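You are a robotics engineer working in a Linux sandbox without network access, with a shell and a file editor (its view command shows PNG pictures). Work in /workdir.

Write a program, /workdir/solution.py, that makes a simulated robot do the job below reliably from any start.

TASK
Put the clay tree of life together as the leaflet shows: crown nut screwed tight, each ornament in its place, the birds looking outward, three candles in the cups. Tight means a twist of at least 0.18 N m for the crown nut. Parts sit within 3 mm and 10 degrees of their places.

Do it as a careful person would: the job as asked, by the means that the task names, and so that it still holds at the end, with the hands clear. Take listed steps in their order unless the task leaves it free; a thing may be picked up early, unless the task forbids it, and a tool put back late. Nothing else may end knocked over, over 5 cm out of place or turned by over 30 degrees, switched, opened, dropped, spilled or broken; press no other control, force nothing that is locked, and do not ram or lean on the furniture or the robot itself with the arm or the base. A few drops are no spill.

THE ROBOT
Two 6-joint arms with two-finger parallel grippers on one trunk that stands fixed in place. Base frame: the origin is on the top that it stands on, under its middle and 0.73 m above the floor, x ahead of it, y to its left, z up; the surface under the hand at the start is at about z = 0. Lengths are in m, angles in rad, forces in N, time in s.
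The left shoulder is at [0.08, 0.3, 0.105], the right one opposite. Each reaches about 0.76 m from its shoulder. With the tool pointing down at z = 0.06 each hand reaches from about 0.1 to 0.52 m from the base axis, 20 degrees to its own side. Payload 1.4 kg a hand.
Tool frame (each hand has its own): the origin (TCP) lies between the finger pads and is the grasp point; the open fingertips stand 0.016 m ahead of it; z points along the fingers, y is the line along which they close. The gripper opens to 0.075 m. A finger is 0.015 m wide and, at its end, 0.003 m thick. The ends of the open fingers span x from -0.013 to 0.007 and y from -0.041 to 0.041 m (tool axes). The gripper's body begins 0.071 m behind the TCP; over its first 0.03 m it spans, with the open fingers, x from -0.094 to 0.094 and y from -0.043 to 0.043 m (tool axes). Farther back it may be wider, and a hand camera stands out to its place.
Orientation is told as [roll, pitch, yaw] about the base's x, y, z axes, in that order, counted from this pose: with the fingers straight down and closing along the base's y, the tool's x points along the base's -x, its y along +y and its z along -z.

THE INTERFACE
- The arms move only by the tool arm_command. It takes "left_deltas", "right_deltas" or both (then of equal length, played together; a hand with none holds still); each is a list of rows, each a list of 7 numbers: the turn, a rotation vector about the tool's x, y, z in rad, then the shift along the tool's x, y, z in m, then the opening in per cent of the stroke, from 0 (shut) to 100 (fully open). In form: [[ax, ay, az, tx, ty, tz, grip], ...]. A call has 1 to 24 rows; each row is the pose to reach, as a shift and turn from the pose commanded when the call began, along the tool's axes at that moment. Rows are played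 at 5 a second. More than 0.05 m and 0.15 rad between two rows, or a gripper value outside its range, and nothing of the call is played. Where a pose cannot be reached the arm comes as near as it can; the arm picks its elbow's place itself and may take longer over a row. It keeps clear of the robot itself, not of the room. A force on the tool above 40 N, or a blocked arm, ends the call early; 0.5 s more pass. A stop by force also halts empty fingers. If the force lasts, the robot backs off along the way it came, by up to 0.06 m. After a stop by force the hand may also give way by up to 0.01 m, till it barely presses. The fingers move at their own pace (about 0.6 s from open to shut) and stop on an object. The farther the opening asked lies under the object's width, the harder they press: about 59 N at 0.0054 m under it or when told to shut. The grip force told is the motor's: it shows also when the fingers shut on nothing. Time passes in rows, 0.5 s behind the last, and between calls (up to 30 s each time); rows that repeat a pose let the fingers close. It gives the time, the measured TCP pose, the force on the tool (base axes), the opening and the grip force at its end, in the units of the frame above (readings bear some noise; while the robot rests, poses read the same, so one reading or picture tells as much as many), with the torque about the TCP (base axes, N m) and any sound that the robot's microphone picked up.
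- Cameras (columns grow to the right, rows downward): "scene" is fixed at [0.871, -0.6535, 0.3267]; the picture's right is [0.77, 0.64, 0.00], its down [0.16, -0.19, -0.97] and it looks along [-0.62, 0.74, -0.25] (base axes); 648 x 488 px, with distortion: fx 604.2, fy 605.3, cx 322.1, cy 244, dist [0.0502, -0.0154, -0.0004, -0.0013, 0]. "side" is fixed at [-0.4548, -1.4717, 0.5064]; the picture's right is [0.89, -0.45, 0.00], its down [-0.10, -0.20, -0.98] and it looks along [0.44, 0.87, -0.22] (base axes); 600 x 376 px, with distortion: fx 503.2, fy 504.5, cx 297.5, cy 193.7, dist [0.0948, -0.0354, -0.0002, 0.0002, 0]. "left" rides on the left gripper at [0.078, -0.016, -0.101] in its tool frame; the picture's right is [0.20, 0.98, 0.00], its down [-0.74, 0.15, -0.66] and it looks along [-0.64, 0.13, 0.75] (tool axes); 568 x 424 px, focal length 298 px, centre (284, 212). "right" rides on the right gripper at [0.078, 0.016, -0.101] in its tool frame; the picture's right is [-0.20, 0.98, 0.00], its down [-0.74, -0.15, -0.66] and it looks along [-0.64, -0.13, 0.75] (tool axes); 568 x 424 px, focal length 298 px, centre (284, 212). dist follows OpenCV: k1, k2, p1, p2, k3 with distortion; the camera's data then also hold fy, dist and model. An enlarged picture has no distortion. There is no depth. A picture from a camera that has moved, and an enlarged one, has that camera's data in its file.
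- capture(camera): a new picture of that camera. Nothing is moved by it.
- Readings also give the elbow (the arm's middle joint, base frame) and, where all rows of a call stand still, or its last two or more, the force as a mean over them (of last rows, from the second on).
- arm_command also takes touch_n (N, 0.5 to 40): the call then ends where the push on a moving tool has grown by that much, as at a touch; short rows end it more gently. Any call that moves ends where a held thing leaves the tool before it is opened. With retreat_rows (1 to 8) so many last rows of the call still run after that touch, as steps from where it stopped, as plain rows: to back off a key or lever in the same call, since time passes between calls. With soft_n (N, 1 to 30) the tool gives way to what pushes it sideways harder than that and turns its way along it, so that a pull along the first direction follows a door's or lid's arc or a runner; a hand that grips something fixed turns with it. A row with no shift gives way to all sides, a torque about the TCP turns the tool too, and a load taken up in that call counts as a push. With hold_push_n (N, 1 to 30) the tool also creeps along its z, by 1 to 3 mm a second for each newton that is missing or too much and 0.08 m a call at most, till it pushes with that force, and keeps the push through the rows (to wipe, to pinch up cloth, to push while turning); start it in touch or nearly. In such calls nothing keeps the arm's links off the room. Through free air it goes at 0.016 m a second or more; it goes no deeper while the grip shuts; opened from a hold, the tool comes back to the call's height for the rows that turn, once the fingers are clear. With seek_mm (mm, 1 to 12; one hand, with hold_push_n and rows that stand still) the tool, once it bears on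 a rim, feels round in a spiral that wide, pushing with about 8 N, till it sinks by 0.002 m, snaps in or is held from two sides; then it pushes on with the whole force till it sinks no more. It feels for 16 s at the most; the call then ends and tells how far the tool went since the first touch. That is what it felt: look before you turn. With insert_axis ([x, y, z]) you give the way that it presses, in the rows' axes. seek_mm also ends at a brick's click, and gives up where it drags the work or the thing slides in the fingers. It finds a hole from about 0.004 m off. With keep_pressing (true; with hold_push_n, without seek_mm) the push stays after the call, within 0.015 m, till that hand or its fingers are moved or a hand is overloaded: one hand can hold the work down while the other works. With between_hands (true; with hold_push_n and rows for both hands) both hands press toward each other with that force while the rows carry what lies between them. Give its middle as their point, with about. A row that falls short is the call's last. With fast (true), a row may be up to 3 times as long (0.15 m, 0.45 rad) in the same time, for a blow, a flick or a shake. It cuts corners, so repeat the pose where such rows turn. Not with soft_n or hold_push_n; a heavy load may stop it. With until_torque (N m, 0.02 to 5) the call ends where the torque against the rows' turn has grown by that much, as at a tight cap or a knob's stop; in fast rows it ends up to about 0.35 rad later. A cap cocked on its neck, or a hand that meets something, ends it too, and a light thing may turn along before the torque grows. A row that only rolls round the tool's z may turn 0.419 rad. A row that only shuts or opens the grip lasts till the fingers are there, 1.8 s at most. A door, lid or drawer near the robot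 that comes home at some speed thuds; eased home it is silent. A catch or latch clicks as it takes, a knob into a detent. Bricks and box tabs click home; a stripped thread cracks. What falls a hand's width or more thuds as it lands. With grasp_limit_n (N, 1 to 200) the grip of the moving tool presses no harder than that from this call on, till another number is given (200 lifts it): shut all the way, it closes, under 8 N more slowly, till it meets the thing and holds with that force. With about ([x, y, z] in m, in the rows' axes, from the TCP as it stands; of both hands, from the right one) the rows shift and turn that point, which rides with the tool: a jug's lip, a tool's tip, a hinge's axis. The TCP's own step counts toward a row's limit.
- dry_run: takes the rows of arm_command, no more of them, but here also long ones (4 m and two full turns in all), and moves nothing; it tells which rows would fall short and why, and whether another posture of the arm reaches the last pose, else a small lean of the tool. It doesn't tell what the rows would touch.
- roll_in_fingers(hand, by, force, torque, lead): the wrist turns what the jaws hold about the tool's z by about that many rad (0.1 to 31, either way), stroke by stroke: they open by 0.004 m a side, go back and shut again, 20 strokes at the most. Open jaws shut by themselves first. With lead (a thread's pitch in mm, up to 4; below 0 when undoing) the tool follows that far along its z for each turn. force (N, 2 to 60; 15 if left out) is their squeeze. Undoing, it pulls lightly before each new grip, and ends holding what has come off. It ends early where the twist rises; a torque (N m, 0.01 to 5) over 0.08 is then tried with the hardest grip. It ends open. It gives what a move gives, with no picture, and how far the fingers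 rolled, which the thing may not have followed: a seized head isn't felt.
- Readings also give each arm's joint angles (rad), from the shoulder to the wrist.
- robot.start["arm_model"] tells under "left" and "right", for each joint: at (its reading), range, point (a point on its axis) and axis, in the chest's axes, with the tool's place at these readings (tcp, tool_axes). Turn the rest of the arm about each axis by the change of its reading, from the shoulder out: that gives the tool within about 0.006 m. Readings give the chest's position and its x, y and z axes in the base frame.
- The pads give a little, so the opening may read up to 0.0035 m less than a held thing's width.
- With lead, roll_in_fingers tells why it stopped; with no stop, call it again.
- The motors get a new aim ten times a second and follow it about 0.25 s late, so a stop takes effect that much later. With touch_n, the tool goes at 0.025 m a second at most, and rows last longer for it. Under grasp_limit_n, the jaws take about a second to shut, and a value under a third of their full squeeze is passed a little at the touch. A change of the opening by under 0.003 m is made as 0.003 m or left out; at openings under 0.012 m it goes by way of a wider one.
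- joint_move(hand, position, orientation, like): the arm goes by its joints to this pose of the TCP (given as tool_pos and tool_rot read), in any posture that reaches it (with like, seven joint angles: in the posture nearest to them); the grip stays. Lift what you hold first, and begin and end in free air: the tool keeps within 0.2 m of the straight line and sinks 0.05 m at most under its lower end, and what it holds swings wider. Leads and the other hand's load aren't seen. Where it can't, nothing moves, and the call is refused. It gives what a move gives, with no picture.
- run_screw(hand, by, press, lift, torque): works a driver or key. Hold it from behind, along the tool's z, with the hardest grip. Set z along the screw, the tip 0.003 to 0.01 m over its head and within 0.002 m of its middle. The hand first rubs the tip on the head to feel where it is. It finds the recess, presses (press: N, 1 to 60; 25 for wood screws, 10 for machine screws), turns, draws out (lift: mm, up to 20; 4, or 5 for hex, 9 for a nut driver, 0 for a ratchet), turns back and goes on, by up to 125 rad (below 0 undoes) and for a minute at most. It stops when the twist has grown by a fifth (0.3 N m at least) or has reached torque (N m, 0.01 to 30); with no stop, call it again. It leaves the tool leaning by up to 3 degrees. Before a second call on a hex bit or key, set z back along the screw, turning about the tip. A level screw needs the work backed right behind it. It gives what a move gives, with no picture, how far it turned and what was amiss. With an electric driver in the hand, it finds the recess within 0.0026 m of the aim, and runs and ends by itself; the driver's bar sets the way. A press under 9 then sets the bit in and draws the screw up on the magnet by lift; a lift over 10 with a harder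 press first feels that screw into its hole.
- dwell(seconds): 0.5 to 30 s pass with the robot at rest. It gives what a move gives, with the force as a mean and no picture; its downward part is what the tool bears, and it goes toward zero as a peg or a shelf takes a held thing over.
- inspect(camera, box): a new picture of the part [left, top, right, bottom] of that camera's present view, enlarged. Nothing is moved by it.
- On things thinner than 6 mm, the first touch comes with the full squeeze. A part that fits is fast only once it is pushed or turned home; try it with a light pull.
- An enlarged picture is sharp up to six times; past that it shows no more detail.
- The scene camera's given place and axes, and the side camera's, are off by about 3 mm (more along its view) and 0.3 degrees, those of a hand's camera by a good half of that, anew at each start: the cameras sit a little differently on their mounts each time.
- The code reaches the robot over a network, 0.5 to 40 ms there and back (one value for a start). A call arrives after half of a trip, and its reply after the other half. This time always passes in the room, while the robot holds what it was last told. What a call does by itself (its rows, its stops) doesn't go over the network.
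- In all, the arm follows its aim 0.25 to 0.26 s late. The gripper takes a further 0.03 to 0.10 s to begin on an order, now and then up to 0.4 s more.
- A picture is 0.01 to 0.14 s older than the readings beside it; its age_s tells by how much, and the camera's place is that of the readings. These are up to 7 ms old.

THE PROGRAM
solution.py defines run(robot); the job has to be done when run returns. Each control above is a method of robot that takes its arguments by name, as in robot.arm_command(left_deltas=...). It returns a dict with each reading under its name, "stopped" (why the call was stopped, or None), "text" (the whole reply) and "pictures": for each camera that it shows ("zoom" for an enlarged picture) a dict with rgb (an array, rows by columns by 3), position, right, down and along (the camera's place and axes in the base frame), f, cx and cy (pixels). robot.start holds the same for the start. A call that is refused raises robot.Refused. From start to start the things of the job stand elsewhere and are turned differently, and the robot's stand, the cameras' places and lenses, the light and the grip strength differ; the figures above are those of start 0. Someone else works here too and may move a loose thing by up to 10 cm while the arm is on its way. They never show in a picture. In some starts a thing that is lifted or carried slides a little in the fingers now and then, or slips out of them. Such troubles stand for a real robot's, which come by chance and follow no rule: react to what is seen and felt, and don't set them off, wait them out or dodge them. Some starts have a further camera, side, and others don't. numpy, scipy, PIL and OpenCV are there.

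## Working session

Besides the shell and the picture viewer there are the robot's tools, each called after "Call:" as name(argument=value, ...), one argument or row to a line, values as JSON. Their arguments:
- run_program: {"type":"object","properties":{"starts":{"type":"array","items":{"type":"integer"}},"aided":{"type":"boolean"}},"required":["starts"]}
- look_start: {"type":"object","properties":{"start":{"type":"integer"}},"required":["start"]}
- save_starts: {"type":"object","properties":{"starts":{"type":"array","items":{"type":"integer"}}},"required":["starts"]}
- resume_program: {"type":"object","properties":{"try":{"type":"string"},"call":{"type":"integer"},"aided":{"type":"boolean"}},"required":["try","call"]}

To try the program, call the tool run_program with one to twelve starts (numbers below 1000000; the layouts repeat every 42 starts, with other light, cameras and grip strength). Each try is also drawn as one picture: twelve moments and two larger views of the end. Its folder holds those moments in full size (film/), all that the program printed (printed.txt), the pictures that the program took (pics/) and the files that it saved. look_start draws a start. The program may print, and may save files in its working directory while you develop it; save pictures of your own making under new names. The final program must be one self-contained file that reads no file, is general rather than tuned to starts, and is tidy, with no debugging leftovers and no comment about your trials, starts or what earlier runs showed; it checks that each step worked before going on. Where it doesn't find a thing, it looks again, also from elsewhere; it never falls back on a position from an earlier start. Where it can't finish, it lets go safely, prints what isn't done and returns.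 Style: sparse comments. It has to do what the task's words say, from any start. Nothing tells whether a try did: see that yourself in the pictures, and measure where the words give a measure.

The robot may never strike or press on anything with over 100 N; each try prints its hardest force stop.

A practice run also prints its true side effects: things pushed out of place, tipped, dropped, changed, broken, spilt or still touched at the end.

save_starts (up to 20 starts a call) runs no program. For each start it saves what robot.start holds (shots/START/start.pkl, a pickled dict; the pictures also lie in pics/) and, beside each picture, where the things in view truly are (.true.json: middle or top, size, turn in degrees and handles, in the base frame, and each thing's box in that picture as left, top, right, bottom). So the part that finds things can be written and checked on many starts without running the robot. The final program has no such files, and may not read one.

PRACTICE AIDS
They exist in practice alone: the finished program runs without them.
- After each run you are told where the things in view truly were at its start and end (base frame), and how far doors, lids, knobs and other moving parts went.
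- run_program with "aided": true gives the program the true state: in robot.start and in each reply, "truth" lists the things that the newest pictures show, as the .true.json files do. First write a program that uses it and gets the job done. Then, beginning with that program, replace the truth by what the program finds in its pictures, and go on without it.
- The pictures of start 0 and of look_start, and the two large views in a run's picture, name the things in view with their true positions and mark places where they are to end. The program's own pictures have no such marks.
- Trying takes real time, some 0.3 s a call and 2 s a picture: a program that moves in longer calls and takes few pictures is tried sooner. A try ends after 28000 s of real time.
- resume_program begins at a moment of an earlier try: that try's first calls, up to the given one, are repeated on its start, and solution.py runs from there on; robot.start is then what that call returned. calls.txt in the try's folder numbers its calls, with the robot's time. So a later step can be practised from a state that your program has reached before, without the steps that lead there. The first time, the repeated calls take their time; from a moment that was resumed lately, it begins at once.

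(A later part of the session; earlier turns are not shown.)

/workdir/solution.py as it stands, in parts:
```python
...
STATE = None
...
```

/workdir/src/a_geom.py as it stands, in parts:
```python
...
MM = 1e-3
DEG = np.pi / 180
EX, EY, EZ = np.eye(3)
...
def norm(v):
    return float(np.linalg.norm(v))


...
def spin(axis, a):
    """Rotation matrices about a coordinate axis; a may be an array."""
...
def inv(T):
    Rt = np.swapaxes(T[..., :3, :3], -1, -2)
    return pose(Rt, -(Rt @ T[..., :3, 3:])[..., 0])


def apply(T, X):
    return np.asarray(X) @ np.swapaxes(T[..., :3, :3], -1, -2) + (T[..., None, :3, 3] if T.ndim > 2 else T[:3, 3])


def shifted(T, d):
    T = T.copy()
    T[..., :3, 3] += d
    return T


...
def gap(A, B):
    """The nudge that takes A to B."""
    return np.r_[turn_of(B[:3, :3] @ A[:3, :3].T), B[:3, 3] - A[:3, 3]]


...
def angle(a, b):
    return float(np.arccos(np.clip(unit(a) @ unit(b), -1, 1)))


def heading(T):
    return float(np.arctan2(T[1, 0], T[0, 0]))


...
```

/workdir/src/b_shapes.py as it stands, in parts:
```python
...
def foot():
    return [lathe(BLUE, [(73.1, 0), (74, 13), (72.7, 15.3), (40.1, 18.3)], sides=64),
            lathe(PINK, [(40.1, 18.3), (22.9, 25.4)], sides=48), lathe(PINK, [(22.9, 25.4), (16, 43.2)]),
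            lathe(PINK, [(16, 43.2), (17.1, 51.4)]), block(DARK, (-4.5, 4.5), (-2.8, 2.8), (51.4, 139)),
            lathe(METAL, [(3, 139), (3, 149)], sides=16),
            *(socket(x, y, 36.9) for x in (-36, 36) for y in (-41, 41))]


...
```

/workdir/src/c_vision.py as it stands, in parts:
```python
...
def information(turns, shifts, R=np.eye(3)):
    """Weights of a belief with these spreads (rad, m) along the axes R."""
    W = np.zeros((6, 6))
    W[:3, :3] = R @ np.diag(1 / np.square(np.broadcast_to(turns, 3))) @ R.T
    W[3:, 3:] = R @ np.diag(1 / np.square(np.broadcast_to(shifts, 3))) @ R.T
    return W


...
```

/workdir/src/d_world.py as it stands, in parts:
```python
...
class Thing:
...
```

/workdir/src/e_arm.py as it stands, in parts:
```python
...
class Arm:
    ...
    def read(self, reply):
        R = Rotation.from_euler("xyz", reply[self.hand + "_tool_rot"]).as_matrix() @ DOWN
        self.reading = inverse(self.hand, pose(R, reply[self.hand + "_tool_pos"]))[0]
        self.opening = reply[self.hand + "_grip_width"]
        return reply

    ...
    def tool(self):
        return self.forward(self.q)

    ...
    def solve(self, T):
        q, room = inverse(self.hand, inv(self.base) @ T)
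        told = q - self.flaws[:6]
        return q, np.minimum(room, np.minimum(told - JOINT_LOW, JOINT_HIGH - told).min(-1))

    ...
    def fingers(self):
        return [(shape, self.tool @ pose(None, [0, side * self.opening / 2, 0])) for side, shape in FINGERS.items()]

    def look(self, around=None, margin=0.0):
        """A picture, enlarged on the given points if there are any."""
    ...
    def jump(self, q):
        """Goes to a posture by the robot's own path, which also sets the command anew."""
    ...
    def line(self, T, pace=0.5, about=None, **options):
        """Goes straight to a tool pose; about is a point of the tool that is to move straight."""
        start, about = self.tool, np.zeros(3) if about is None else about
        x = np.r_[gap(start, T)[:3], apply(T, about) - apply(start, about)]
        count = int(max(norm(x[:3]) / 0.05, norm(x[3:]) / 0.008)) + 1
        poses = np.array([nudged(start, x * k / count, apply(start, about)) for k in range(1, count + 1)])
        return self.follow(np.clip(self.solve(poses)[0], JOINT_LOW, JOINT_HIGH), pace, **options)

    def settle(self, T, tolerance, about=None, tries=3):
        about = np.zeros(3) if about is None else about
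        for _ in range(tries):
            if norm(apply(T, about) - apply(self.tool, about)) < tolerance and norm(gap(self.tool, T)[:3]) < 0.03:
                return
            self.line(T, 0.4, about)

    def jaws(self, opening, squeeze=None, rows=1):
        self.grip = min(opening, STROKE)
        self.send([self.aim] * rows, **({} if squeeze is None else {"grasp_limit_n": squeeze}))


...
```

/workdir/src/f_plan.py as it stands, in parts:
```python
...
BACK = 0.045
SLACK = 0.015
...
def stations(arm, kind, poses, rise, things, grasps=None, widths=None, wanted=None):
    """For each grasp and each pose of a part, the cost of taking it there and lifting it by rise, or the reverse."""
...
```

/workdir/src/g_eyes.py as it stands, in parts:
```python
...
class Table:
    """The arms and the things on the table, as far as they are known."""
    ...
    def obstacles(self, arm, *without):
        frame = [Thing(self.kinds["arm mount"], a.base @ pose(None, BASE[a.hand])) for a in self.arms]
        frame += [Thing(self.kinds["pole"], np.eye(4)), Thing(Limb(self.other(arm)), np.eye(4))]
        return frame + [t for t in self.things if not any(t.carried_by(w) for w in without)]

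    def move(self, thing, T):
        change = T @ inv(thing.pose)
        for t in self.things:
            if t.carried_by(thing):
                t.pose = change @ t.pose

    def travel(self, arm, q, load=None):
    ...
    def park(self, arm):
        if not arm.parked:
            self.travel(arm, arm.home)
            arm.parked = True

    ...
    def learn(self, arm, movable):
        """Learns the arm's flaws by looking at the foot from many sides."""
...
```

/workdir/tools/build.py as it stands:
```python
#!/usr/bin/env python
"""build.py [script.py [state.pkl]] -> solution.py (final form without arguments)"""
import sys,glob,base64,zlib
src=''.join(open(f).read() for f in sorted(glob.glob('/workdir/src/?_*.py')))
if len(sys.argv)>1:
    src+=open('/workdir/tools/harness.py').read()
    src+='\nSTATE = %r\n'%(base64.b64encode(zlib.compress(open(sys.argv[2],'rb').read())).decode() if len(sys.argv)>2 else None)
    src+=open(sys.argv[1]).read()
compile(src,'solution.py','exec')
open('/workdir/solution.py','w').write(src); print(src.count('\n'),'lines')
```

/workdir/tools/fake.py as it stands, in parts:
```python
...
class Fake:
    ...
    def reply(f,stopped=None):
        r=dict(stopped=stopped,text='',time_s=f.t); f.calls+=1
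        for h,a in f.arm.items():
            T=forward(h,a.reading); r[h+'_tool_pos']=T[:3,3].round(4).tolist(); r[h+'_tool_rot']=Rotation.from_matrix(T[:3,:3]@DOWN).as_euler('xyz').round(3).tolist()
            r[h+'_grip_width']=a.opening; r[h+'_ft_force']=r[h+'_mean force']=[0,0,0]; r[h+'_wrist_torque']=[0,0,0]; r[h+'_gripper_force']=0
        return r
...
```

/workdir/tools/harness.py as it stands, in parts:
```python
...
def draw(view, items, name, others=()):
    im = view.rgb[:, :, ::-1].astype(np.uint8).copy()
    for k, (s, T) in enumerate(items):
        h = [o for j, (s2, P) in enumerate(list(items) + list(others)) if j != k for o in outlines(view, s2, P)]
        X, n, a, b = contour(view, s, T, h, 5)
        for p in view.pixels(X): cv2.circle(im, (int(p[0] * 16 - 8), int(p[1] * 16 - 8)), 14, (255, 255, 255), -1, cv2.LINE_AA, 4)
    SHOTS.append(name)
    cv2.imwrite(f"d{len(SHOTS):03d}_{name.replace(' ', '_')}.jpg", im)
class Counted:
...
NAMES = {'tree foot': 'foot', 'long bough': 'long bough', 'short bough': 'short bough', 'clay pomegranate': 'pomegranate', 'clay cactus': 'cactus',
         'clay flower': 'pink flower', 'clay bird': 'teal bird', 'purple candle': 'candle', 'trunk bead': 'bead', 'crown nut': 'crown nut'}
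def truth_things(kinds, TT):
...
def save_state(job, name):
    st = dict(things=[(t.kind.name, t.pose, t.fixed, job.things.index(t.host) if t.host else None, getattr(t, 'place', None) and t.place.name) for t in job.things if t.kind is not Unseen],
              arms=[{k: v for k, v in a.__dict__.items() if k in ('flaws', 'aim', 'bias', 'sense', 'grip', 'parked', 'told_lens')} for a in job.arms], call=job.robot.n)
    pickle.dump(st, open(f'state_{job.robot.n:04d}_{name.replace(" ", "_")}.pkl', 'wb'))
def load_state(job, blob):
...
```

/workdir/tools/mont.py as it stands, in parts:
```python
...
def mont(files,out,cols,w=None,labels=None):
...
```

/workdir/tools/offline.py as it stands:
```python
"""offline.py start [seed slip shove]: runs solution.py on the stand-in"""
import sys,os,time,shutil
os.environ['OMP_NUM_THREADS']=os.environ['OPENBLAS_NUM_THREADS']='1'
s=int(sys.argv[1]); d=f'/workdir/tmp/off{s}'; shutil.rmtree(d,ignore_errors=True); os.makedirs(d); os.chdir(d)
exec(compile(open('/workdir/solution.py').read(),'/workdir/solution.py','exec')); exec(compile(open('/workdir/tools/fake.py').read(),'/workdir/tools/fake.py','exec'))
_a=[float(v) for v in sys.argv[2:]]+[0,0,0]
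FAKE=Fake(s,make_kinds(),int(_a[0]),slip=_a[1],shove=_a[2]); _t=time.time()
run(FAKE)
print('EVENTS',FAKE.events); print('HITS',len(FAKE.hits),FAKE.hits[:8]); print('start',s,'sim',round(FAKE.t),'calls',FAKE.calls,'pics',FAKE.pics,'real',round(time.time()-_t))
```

```bash
cd /workdir && cat > src/h_hands.py <<'EOF'


# ---------------------------------------------------------------- taking and placing

class Place:
    """Where a part is to sit (mm, in its host's frame), and how deep it goes in or on."""

    def __init__(self, name, kind, host, at, depth, yaw=0.0):
        self.name, self.kind, self.on, self.part = name, kind, host, None
        self.seat, self.depth = pose(spin(2, yaw), np.array(at) * MM), depth * MM
        self.rise = self.depth + 0.012

    @property
    def pose(self):
        return self.seat if self.on is None else self.on.part.pose @ self.seat


def leaflet_steps(kinds):
    """The leaflet's steps. The foot's -y is its front and its -x the left."""
    def step(name, kind, host, at, depth, yaw=0.0):
        steps.append(Place(name, kinds[kind], host, at, depth, yaw))
        return steps[-1]

    steps = []
    base = step("foot", "foot", None, (0, 0, 0), 0)
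    sides = (("left", -1), ("right", 1))
    for kind, row, y in (("pomegranate", "front", -41), ("cactus", "back", 41)):
        for side, s in sides:
            step(f"{row} {side} {kind}", kind, base, (36 * s, y, 21.9), 15)
    long = step("long bough", "long bough", base, (0, 0, 51.4), 97.6)
    for kind, (side, s) in zip(("pink flower", "orange flower"), sides):
        step(kind, kind, long, (90 * s, 0, 18.8), 15)
    step("bead", "bead", base, (0, 0, 77.4), 71.6)
    short = step("short bough", "short bough", base, (0, 0, 113.4), 35.6)
    crown = step("crown nut", "crown nut", base, (0, 0, 139.4), 9.6)
    for kind, (side, s) in zip(("teal bird", "yellow bird"), sides):
        step(kind, kind, short, (52 * s, 0, 26.5), 15, np.pi * (s < 0))
    step("top candle", "candle", crown, (0, 0, 18), 16)
    for side, s in sides:
        step(f"{side} candle", "candle", long, (135 * s, 0, 38), 16)
    return steps
EOF
cat > tmp/xlib.py <<'EOF'
def setup(robot, leaf):
    robot = Counted(robot)
    job = Table(robot)
    _fit = job.fit
    def fit(arm, views, thing, *a, **k):
        f = _fit(arm, views, thing, *a, **k)
        if not QUIET: print('     fit', thing.kind.name, round(f.score, 2), f.count, gap(thing.pose, f.pose) * 1e3)
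        return f
    job.fit = fit
    job.steps = {p.name: p for p in leaflet_steps(job.kinds)}
    if STATE:
        st = load_state(job, STATE)
        for t, s in zip(job.things, st['things']):
            if s[4]: t.place = job.steps[s[4]]; t.place.part = t
    else:
        for a in job.arms: a.jump(a.home); a.parked = True
        TT = truth_things(job.kinds, robot.start['truth'])
        job.foot = next(t for t in TT if t.kind.name == 'foot'); job.things.append(job.foot)
        F0 = job.foot.pose
        for i, a in enumerate(job.arms):
            print(job.learn(a, i == 0), job.foot.pose[:3, 3] * 1e3, heading(job.foot.pose) / DEG); print(a.flaws.reshape(4, 6) * 1e3)
        for t in TT:
            if t is not job.foot: t.pose = job.foot.pose @ inv(F0) @ t.pose
        job.things = TT + [Thing(job.kinds['leaflet'], pose(None, [*leaf, 0]), True)]
        for a in job.arms: job.park(a)
        job.foot.place = job.steps['foot']; job.foot.place.part = job.foot
        save_state(job, 'learned')
    return job
QUIET = False
def tinfo(job, name):
    return [(t['centre'], t['yaw'], t['tilt']) for t in job.robot.last.get('truth', []) if NAMES[t['name']] == name]
def choose(job, place, arms=None, only=None):
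    best = (np.inf,)
    for thing in [t for t in job.things if t.kind is place.kind and t.host is None]:
        k = thing.kind
        for arm in arms or job.arms:
            obs = job.obstacles(arm, thing)
            a = stations(arm, k, thing.pose @ k.copies, 0.025, obs); b = stations(arm, k, place.pose @ k.copies, place.rise, obs)
            c = a.min(1) + b.min(1) + k.awkward; g = np.argmin(c)
            if c[g] < best[0]: best = (c[g], arm, thing, g, k.copies[np.argmin(a[g])], k.copies[np.argmin(b[g])])
    print(place.name, 'cost', round(best[0], 2), *([best[1].hand, best[3], 'tilt', round(angle(best[2].kind.grasps[best[3]][:3, 2], -EZ) / DEG)] if len(best) > 1 else []))
    return best[1:]
def take(job, arm, thing, g, copy):
    kind = thing.kind; grasp = copy @ kind.grasps[g]
    arm.grip = kind.widths[g] + SLACK
    job.travel(arm, arm.solve(thing.pose @ grasp @ pose(None, -BACK * EZ))[0])
    view = arm.look(apply(thing.pose, kind.points), 0.015)
    f = job.fit(arm, [view], thing, information([0.01, 0.01, 0.1], [0.008, 0.008, 0.0015]), (12, 8, 5, 3, 2, 1)); draw(view, [(kind.shape, f.pose)], 'pick ' + kind.name, arm.fingers())
    job.move(thing, f.pose); goal = thing.pose @ grasp
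    arm.line(goal); print('   at grasp', gap(goal, arm.tool) * 1e3); arm.settle(goal, 0.0012)
    arm.jaws(0, kind.squeeze); print('   closed', arm.opening, kind.widths[g], gap(goal, arm.tool) * 1e3, arm.reply[arm.hand + '_gripper_force'], job.robot.t)
    held = inv(arm.tool) @ thing.pose; held[1, 3] -= apply(held, apply(grasp, np.zeros(3)))[1]
    goal = shifted(arm.tool, 0.025 * EZ); arm.line(goal); print('   lifted', gap(goal, arm.tool) * 1e3, arm.opening, arm.reply[arm.hand + '_ft_force'], arm.bias * 1e3)
    job.move(thing, arm.tool @ held)
def watch(job, arm, thing, place, copy, held, name):
    job.move(thing, arm.tool @ held); host = place.on.part
    pts = np.vstack([apply(thing.pose, thing.kind.points), apply(shifted(place.pose, (place.depth - 0.025) * EZ), [[.02, .02, 0], [-.02, -.02, 0], [.02, -.02, 0], [-.02, .02, 0]])])
    view = arm.look(pts, 0.012)
    f = job.fit(arm, [view], thing, information([0.05, 0.15, 0.05], [0.003, 0.0008, 0.003], arm.tool[:3, :3]), (6, 4, 2, 1, 0.6)); job.move(thing, f.pose)
    h = job.fit(arm, [view], host, information([0.006, 0.006, 0.02], [0.002, 0.002, 0.0012]), (6, 4, 2, 1, 0.6)); host.pose, old = h.pose, host.pose
    draw(view, [(thing.kind.shape, f.pose), (host.kind.shape, h.pose)], name + ' ' + thing.kind.name, arm.fingers())
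    goal = place.pose @ copy; host.pose = old
    print('  ', name, 'part-goal', gap(goal, thing.pose) * 1e3, 'F', arm.reply[arm.hand + '_ft_force'], 'w', arm.opening, 't', job.robot.t)
    return inv(arm.tool) @ thing.pose, goal
def put(job, arm, thing, place, copy, release=True):
    held = inv(arm.tool) @ thing.pose; goal = place.pose @ copy
    job.travel(arm, arm.solve(shifted(goal, place.rise * EZ) @ inv(held))[0], thing)
    held, goal = watch(job, arm, thing, place, copy, held, 'high')
    for k in range(4):
        T = shifted(goal, (place.depth + 0.004) * EZ) @ inv(held); arm.line(T, 0.3, held[:3, 3]); print('   ctl', gap(T @ held, arm.tool @ held) * 1e3)
        held, goal = watch(job, arm, thing, place, copy, held, 'hover')
        if norm(gap(goal, thing.pose)[3:5]) < 0.0008: break
    for z in sorted({max(place.depth - 0.008, 0), max(place.depth - 0.022, 0), -0.002}, reverse=True):
        T = shifted(goal, z * EZ) @ inv(held); arm.line(T, 0.25, held[:3, 3], free=False); e = gap(T @ held, arm.tool @ held); print('   down', round(z * 1e3), e * 1e3, arm.reply['stopped'])
        watch(job, arm, thing, place, copy, held, 'down')
        if e[5] > 0.008: print('STALL'); return False
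    if release: let_go(job, arm, thing, place, copy)
    return True
def let_go(job, arm, thing, place, copy):
    arm.jaws(arm.opening + SLACK); arm.line(arm.tool @ pose(None, -BACK * EZ))
    job.move(thing, place.pose @ copy); thing.host, thing.place, place.part = place.on.part, place, thing
    if 'bough' in thing.kind.name: thing.pose = place.pose
    view = arm.look(apply(thing.pose, thing.kind.points), 0.02)
    f = job.fit(arm, [view], thing, information(0.05, 0.003)); draw(view, [(thing.kind.shape, f.pose)], 'left ' + thing.kind.name, arm.fingers())
    arm.jaws(arm.grip); print('   truth', tinfo(job, thing.kind.name), 'foot', tinfo(job, 'foot'), 't', job.robot.t)
    save_state(job, place.name)
def do(job, name, **kw):
    place = job.steps[name]; arm, thing, g, c, d = choose(job, place)
    take(job, arm, thing, g, c); return put(job, arm, thing, place, d, **kw), arm, thing, d
EOF
cat > tmp/x2.py <<'EOF'
def run(robot):
    job = setup(robot, (0.53, 0.04))
    for n in ('front left pomegranate', 'back left cactus', 'long bough'):
        if not do(job, n)[0]: return
EOF
cat tmp/xlib.py tmp/x2.py > tmp/x.py; python tools/build.py tmp/x.py && python tools/offline.py 35 2>&1 | cut -c1-170 | tail -42
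```

```text
1276 lines
     fit cactus 0.02 84 [-22.2 -55.   -3.5   0.8  -0.4  -0.6]
     fit foot 0.91 262 [-0.5 -0.4  0.5  0.2 -0.3  0. ]
   down part-goal [ -4.8 -45.6 637.1  -1.1  25.4   6.6] F [0, 0, 0] w 0.023420408308966967 t 119.2000000000009
   down 0 [ 32.4   0.1 639.8  -1.9  25.9   0. ] None
     fit cactus 0.13 55 [-15.7 152.7  -7.   -1.3   0.4  -1.5]
     fit foot 0.91 255 [-2.5  1.3  0.5  0.2 -0.5  0.1]
   down part-goal [ 69.3 151.7 629.   -3.3  26.4  -1.3] F [0, 0, 0] w 0.023420408308966967 t 120.3000000000009
   down -2 [ 32.4   0.1 639.8  -1.8  25.8   0.1] None
     fit cactus 0.08 21 [-43.3  95.9   4.7  -1.4  -0.6  -1.2]
     fit foot 0.91 241 [-0.3 -0.3  0.3  0.2 -0.3  0.1]
   down part-goal [ 21.9 106.8 642.7  -3.3  25.2  -3.1] F [0, 0, 0] w 0.023420408308966967 t 121.40000000000092
     fit cactus 0.0 0 [ 0. -0. -0.  0.  0.  0.]
   truth [] foot [] t 124.30000000000094
long bough cost 2.17 left 3 tilt 20
     fit long bough 0.84 168 [-2.1 -0.5 -0.2 -0.1 -0.2 -0.3]
   at grasp [ -1.1  -3.6 -13.6   0.4  -0.2  -0.2]
   closed 0.008127090425167495 0.007 [ -1.1  -3.6 -13.6   0.4  -0.2  -0.2] 0 129.80000000000092
   lifted [ 0.  -0.   1.  -0.2  0.3  0.3] 0.008127090425167495 [0, 0, 0] [-0.5  0.2  0.1 -0.6  1.  -3.9]
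     fit long bough 0.89 134 [ 1.   0.2  1.5 -0.3  0.4  0.3]
     fit foot 0.93 8 [ 0.1  0.1  0.5 -0.2  0.1 -0. ]
   high part-goal [  0.4  -2.6  -2.2   0.3   0.1 110. ] F [0, 0, 0] w 0.008127090425167495 t 134.00000000000074
   ctl [ 2.4 -0.9 -1.   0.3  0.4 -0.1]
     fit long bough 0.89 131 [ 0.5  0.1  0.  -0.   0.  -0. ]
     fit foot 0.95 9 [ 0.2  0.1 -0.8 -0.2  0.2 -0. ]
   hover part-goal [  2.9  -0.8   0.3   0.3   0.3 101.5] F [0, 0, 0] w 0.008127090425167495 t 135.3000000000007
   down 90 [-0.1  0.1  1.1  0.   0.2 -0.1] None
     fit long bough 0.89 131 [ 0.1 -0.2  0.2 -0.   0.   0. ]
     fit foot 0.86 15 [-0.  -0.4 -0.7  0.5  0.  -0. ]
   down part-goal [ 0.3  0.5  1.2 -0.6  0.5 89.5] F [0, 0, 0] w 0.008127090425167495 t 136.80000000000064
   down 76 [-1.   0.2  0.1 -0.1 -0.2 -0. ] None
     fit long bough 0.89 131 [-0.1 -0.5  0.1  0.   0.   0. ]
     fit foot 0.88 29 [-0.1 -0.3  1.1  0.4 -0.2  0.1]
   down part-goal [-0.8  0.1 -1.7 -0.6  0.3 75.5] F [0, 0, 0] w 0.008127090425167495 t 138.30000000000058
   down -2 [-0.9  2.  -0.6 -0.5 -0.2 -0.2] None
     fit long bough 0.89 101 [-1.2  0.8 -0.1  0.  -0.2 -0.1]
     fit foot 0.91 203 [-0.3  0.5  0.6  0.4 -0.3  0.1]
   down part-goal [-1.6  2.4 -2.2 -1.1  0.2 -2.4] F [0, 0, 0] w 0.008127090425167495 t 141.00000000000045
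     fit long bough 0.85 115 [-0.1 -0.7 -2.5  0.4 -0.   0.2]
   truth [] foot [] t 143.90000000000038
EVENTS [('grip', 'pomegranate', np.float64(0.4)), ('seated', 'pomegranate', [0.1, 0.4, -2.1]), ('grip', 'cactus', np.float64(-0.3)), ('table', 'cactus', np.float64(-6.206
HITS 7 [(119.4, 'left', 'foot', np.float64(-0.0018)), (119.6, 'left', 'foot', np.float64(-0.004)), (119.8, 'left', 'foot', np.float64(-0.004)), (120.5, 'left', 'foot', np
start 35 sim 144 calls 64 pics 43 real 7
```

```bash
cd /workdir && python tools/offline.py 35 2>&1 | cut -c1-170 | grep -A22 "back left"
```

```text
back left cactus cost 0.88 left 12 tilt 0
     fit cactus 0.95 152 [-0.4  2.  -2.1 -0.2 -0.6  0.1]
   at grasp [ 1.   0.9 -1.  -0.2  0.2 -0.1]
   closed 0.023420408308966967 0.0245 [ 1.   0.9 -1.  -0.2  0.2 -0.1] 0 104.60000000000075
   lifted [0.  0.1 1.  0.  0.1 0.1] 0.023420408308966967 [0, 0, 0] [-0.7  0.1 -0.2 -0.2  0.5  0.4]
     fit cactus 0.88 86 [ 0.5  1.6 -6.4 -0.3 -0.  -0. ]
     fit foot 0.91 270 [-0.5 -0.6 -0.1  0.2 -0.3  0.1]
   high part-goal [  0.1   1.8 600.3  -2.   25.3  27. ] F [0, 0, 0] w 0.023420408308966967 t 113.30000000000085
   ctl [ -0.8   1.7 599.3  -1.9  24.8  -0.1]
     fit cactus 0.9 82 [-0.6 -3.6 10.   0.1 -0.1 -0.1]
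     fit foot 0.92 280 [-1.   0.6 -0.1  0.2 -0.3  0.2]
   hover part-goal [ -1.7  -2.6 609.4  -1.9  24.7  18.7] F [0, 0, 0] w 0.023420408308966967 t 114.40000000000086
   ctl [  1.3  -1.4 611.3  -1.2  25.4   0.2]
     fit cactus 0.9 83 [ 1.2  3.3 -6.8 -0.1  0.1  0.1]
     fit foot 0.91 281 [-0.8  0.9 -0.2  0.1 -0.4  0. ]
   hover part-goal [  3.4   1.1 604.5  -1.2  25.5  19.5] F [0, 0, 0] w 0.023420408308966967 t 115.50000000000087
   ctl [  0.2   2.9 603.8  -2.   24.9  -0.2]
     fit cactus 0.89 85 [-2.1  0.9  7.1 -0.  -0.1 -0.1]
     fit foot 0.92 280 [-0.1  0.7  0.4  0.1 -0.4  0.1]
   hover part-goal [ -2.3   4.4 610.3  -2.   24.8  18.6] F [0, 0, 0] w 0.023420408308966967 t 116.60000000000088
   ctl [ -1.    0.4 610.   -1.8  25.2  -0.1]
     fit cactus 0.62 85 [ 29.3 -45.7   7.   -0.7  -0.8  -2.5]
     fit foot 0.91 277 [ 0.4 -0.4  0.7  0.1 -0.3  0. ]
```

```bash
cd /workdir && python - <<'EOF'
s=open('tmp/xlib.py').read()
s=s.replace("take(job, arm, thing, g, c); return","take(job, arm, thing, g, c); d = d @ inv(c); return")
open('tmp/xlib.py','w').write(s)
EOF
cat tmp/xlib.py tmp/x2.py > tmp/x.py; python tools/build.py tmp/x.py && python tools/offline.py 35 2>&1 | cut -c1-370 | tail -3
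cat > tools/show.py <<'EOF'
"""show.py run pattern cols width -> tmp/m1.png"""
import sys,glob,cv2,re,os
sys.path.insert(0,'/workdir/tools')
from mont import mont
d=sorted(glob.glob(f'/workdir/runs/{int(sys.argv[1]):03d}_*'))[0] if sys.argv[1].isdigit() else sys.argv[1]
fs=[f for f in sorted(glob.glob(d+'/**/d*.jpg',recursive=True)) if re.search(sys.argv[2],os.path.basename(f))]
mont([cv2.imread(f) for f in fs],'/workdir/tmp/m1.png',int(sys.argv[3]),int(sys.argv[4]),[os.path.basename(f)[1:-4] for f in fs]); print(len(fs))
EOF
cat tools/mont.py
```

```text
1276 lines
EVENTS [('grip', 'pomegranate', np.float64(0.4)), ('seated', 'pomegranate', [-0.4, 0.5, -2.2]), ('grip', 'cactus', np.float64(-0.1)), ('seated', 'cactus', [-0.6, -0.5, -2.0]), ('grip', 'long bough', np.float64(1.0)), ('seated', 'long bough', [-0.5, 0.6, -2.0])]
HITS 0 []
start 35 sim 136 calls 60 pics 40 real 6
import sys,cv2,numpy as np
def mont(files,out,cols,w=None,labels=None):
    ims=[cv2.imread(f) if isinstance(f,str) else f for f in files]
    if w: ims=[cv2.resize(i,(w,int(i.shape[0]*w/i.shape[1])),interpolation=cv2.INTER_AREA if i.shape[1]>w else cv2.INTER_CUBIC) for i in ims]
    H=max(i.shape[0] for i in ims);W=max(i.shape[1] for i in ims)
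    rows=(len(ims)+cols-1)//cols
    M=np.zeros((rows*H,cols*W,3),np.uint8)
    for k,i in enumerate(ims):
        i=i.copy()
        if labels: cv2.putText(i,str(labels[k]),(4,16),0,0.55,(0,255,255),2)
        M[k//cols*H:k//cols*H+i.shape[0],k%cols*W:k%cols*W+i.shape[1]]=i
    cv2.imwrite(out,M)
if __name__=='__main__':
    out=sys.argv[1];cols=int(sys.argv[2]);w=int(sys.argv[3]) or None
    fs=sys.argv[4:]
    mont(fs,out,cols,w,[f.split('/')[-1][:-4] if 'shots' not in f else f.split('/')[1] for f in fs])
```

Call:
run_program(
  starts=[35],
  aided=true,
)

```text
start 35: the program ran to its end; ended at 108 s after 59 calls; force stops 0; side effects: tl pomegranate1 is still touched; picture: runs/014_start35/film.png
truly, at the start (base frame, m): tree foot middle [0.307, 0.025, 0.075], turned -89.0 degrees; long bough middle [0.475, 0.262, 0.031], turned -95.0 degrees; trunk bead middle [0.459, -0.274, 0.018], turned -9.0 degrees; short bough middle [0.439, -0.109, 0.021], turned -166.0 degrees; clay cactus middle [0.135, 0.194, 0.026], turned -169.0 degrees; clay pomegranate middle [0.268, 0.424, 0.02], turned -46.0 degrees; clay flower middle [0.465, -0.015, 0.016], turned -59.0 degrees; clay bird middle [0.34, 0.454, 0.007], turned -121.0 degrees; clay bird middle [0.153, 0.317, 0.007], turned -143.0 degrees; clay flower middle [0.38, 0.209, 0.016], turned -171.0 degrees; clay cactus middle [0.4, 0.344, 0.026], turned 34.0 degrees; clay pomegranate middle [0.172, 0.336, 0.02], turned -19.0 degrees; purple candle middle [0.553, -0.252, 0.034], turned 141.0 degrees; purple candle middle [0.185, 0.048, 0.034], turned -27.0 degrees; purple candle middle [0.174, -0.383, 0.034], turned 48.0 degrees; crown nut middle [0.2, -0.13, 0.017], turned -4.0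 degrees
truly, at the end (base frame, m): tree foot middle [0.307, 0.025, 0.075], turned -89.0 degrees; long bough middle [0.475, 0.262, 0.031], turned -95.0 degrees; trunk bead middle [0.459, -0.274, 0.018], turned -9.0 degrees; short bough middle [0.439, -0.109, 0.021], turned -166.0 degrees; clay cactus middle [0.135, 0.194, 0.026], turned -169.0 degrees; clay pomegranate middle [0.275, 0.051, 0.054], turned -91.0 degrees; clay flower middle [0.465, -0.015, 0.016], turned -59.0 degrees; clay bird middle [0.34, 0.454, 0.007], turned -121.0 degrees; clay bird middle [0.153, 0.317, 0.007], turned -143.0 degrees; clay flower middle [0.38, 0.209, 0.016], turned -171.0 degrees; clay cactus middle [0.4, 0.344, 0.026], turned 34.0 degrees; clay pomegranate middle [0.172, 0.336, 0.02], turned -19.0 degrees; purple candle middle [0.553, -0.252, 0.034], turned 141.0 degrees; purple candle middle [0.185, 0.048, 0.034], turned -27.0 degrees; purple candle middle [0.174, -0.383, 0.034], turned 48.0 degrees; crown nut middle [0.2, -0.13, 0.017], turned -4.0 degrees
1   9.1  12.6  11.8]
 [ -1.1  -1.6   0.   -0.8   0.3   0.4]
 [  2.3 -10.7   0.    0.   -0.    1.9]]
     fit foot 0.86 396 [ 6.6 -5.2 20.4 -2.  -4.7 -1.8]
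     fit foot 0.79 376 [ 0.5 13.2 -6.5 -3.5 -0.5  3.4]
     fit foot 0.82 404 [ 0.9 -5.5 -1.6  0.1 -0.4  0.8]
     fit foot 0.8 420 [-0.9  2.7  1.8  1.3  1.9  2.4]
     fit foot 0.73 448 [ 0.9 -2.   1.7 -0.1  0.8  0.1]
     fit foot 0.76 384 [-5.7 -6.5 -5.1  2.7 -1.8 -1.5]
     fit foot 0.81 454 [ 0.3 -1.1  2.2 -0.7  0.8  0.5]
True [306.7  33.3   0. ] -88.08220320302526
[[ 14.1   6.2  11.2   1.6   3.5 -45.4]
 [  0.    1.1   1.1  10.2  11.4  11.8]
 [ -0.4   0.    0.3  -0.5  -1.    1.1]
 [  1.6 -26.    6.3  13.3   1.9   1.1]]
front left pomegranate cost 1.23 left 20 tilt 40
     fit pomegranate 0.79 172 [ 4.3 -1.4 18.8 -0.4  0.1  2.9]
   at grasp [ -4.4   2.3 -14.3  -1.4  -0.2  -1.6]
   closed 0.0266 0.028 [ 1.5 -1.2  0.9 -0.4  0.5 -0. ] 21.5 96.2
   lifted [ 0.1 -0.  -0.9  0.6 -0.4 -0.5] 0.0266 [-0.1, 0.4, -1.7] [-5.2  1.2 -0.4 -2.8  1.3  6.4]
     fit pomegranate 0.59 139 [-49.5  32.9   1.6  -1.1  -0.8   0.2]
     fit foot 0.79 321 [-0.1 -0.6  0.5 -0.1  0.4  0.1]
   high part-goal [-47.2  35.1  -6.6  -1.9  -1.5  27.4] F [0.1, 1.0, -0.8] w 0.0266 t 100.9
   ctl [ 0.3  5.5  1.4 -1.3 -0.9 -0.7]
     fit pomegranate 0.59 138 [54.6 86.6  5.3 -2.7  1.6 -0.1]
     fit foot 0.76 325 [ 2.1 -0.5  1.6 -0.3  0.5 -0.1]
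   hover part-goal [52.8 92.   5.8 -3.8  0.7 18.3] F [0.2, 0.2, 0.6] w 0.0266 t 102.3
   ctl [-0.7  6.   2.6 -0.8 -0.1 -0.5]
     fit pomegranate 0.57 140 [ 3.4  3.6 -5.  -0.2  0.1 -0.1]
     fit foot 0.69 333 [-0.4 -2.  -1.1 -0.2  0.4  0.3]
   hover part-goal [ 5.2 11.2  0.3 -1.2  0.  18.2] F [0.7, -1.2, 0.7] w 0.0266 t 104.2
   ctl [-4.2  3.8  0.7 -0.1  0.1 -0.8]
     fit pomegranate 0.54 152 [-27.1 -45.7   3.8   0.6  -0.4   0.2]
     fit foot 0.69 324 [ 0.6 -0.1  0.6  0.5  0.8  0. ]
   hover part-goal [-32.3 -43.8   2.7  -0.2  -0.7  18.6] F [0.2, -1.1, 0.8] w 0.0266 t 105.3
   down 7 [-16.5 -26.6   4.3   4.8  -4.    6. ] None
     fit pomegranate 0.61 130 [112.  102.5  15.5  -2.    2.6   0.8]
     fit foot 0.69 343 [ 1.9  3.2  3.6  0.5  2.  -1.3]
   down part-goal [94.5 72.4 16.   2.8 -2.4 14.9] F [-4.2, 2.6, 8.8] w 0.0266 t 106.9
   down 0 [-41.1 -53.4   1.4   9.8 -10.3  10.1] None
     fit pomegranate 0.2 124 [ 18.3 -16.5   4.4   1.    0.2   1.2]
     fit foot 0.65 354 [ 4.1  6.1 -1.3 -1.   1.5 -1.4]
   down part-goal [-26.2 -76.2   6.8  12.2 -10.8  12.4] F [-1.0, 1.1, 9.6] w 0.0266 t 108.4
STALL
```

```bash
cd /workdir && head -12 runs/014_start35/printed.txt; python tools/show.py 14 . 3 568; ls runs/014_start35
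```

```text
     fit foot 0.78 415 [-63.2  28.9  22.7  -4.4 -12.7   9.1]
     fit foot 0.78 383 [-16.8   2.5  -2.7  -2.   -2.2   1.6]
     fit foot 0.85 397 [ 3.6  1.5  2.5  1.   1.4 -0. ]
     fit foot 0.74 398 [ 3.7  1.1  0.2 -0.1  0.7  0.5]
     fit foot 0.7 452 [-3.8  0.6  0.3  0.5  1.1  0. ]
     fit foot 0.71 455 [ 2.3 -1.   5.6  2.   2.4  0.3]
     fit foot 0.78 442 [-0.9  0.1  1.9 -0.7 -0.4 -0.6]
True [306.7  33.3   0. ] -88.08217654146128
[[  0.1  -1.2  -0.   10.1  59.8 -20.1]
 [  0.    1.    1.1   9.1  12.6  11.8]
 [ -1.1  -1.6   0.   -0.8   0.3   0.4]
 [  2.3 -10.7   0.    0.   -0.    1.9]]
7
calls.txt
d001_pick_pomegranate.jpg
d002_high_pomegranate.jpg
d003_hover_pomegranate.jpg
d004_hover_pomegranate.jpg
d005_hover_pomegranate.jpg
d006_down_pomegranate.jpg
d007_down_pomegranate.jpg
film
film.png
pics
printed.txt
solution.py
state_0039_learned.pkl
```

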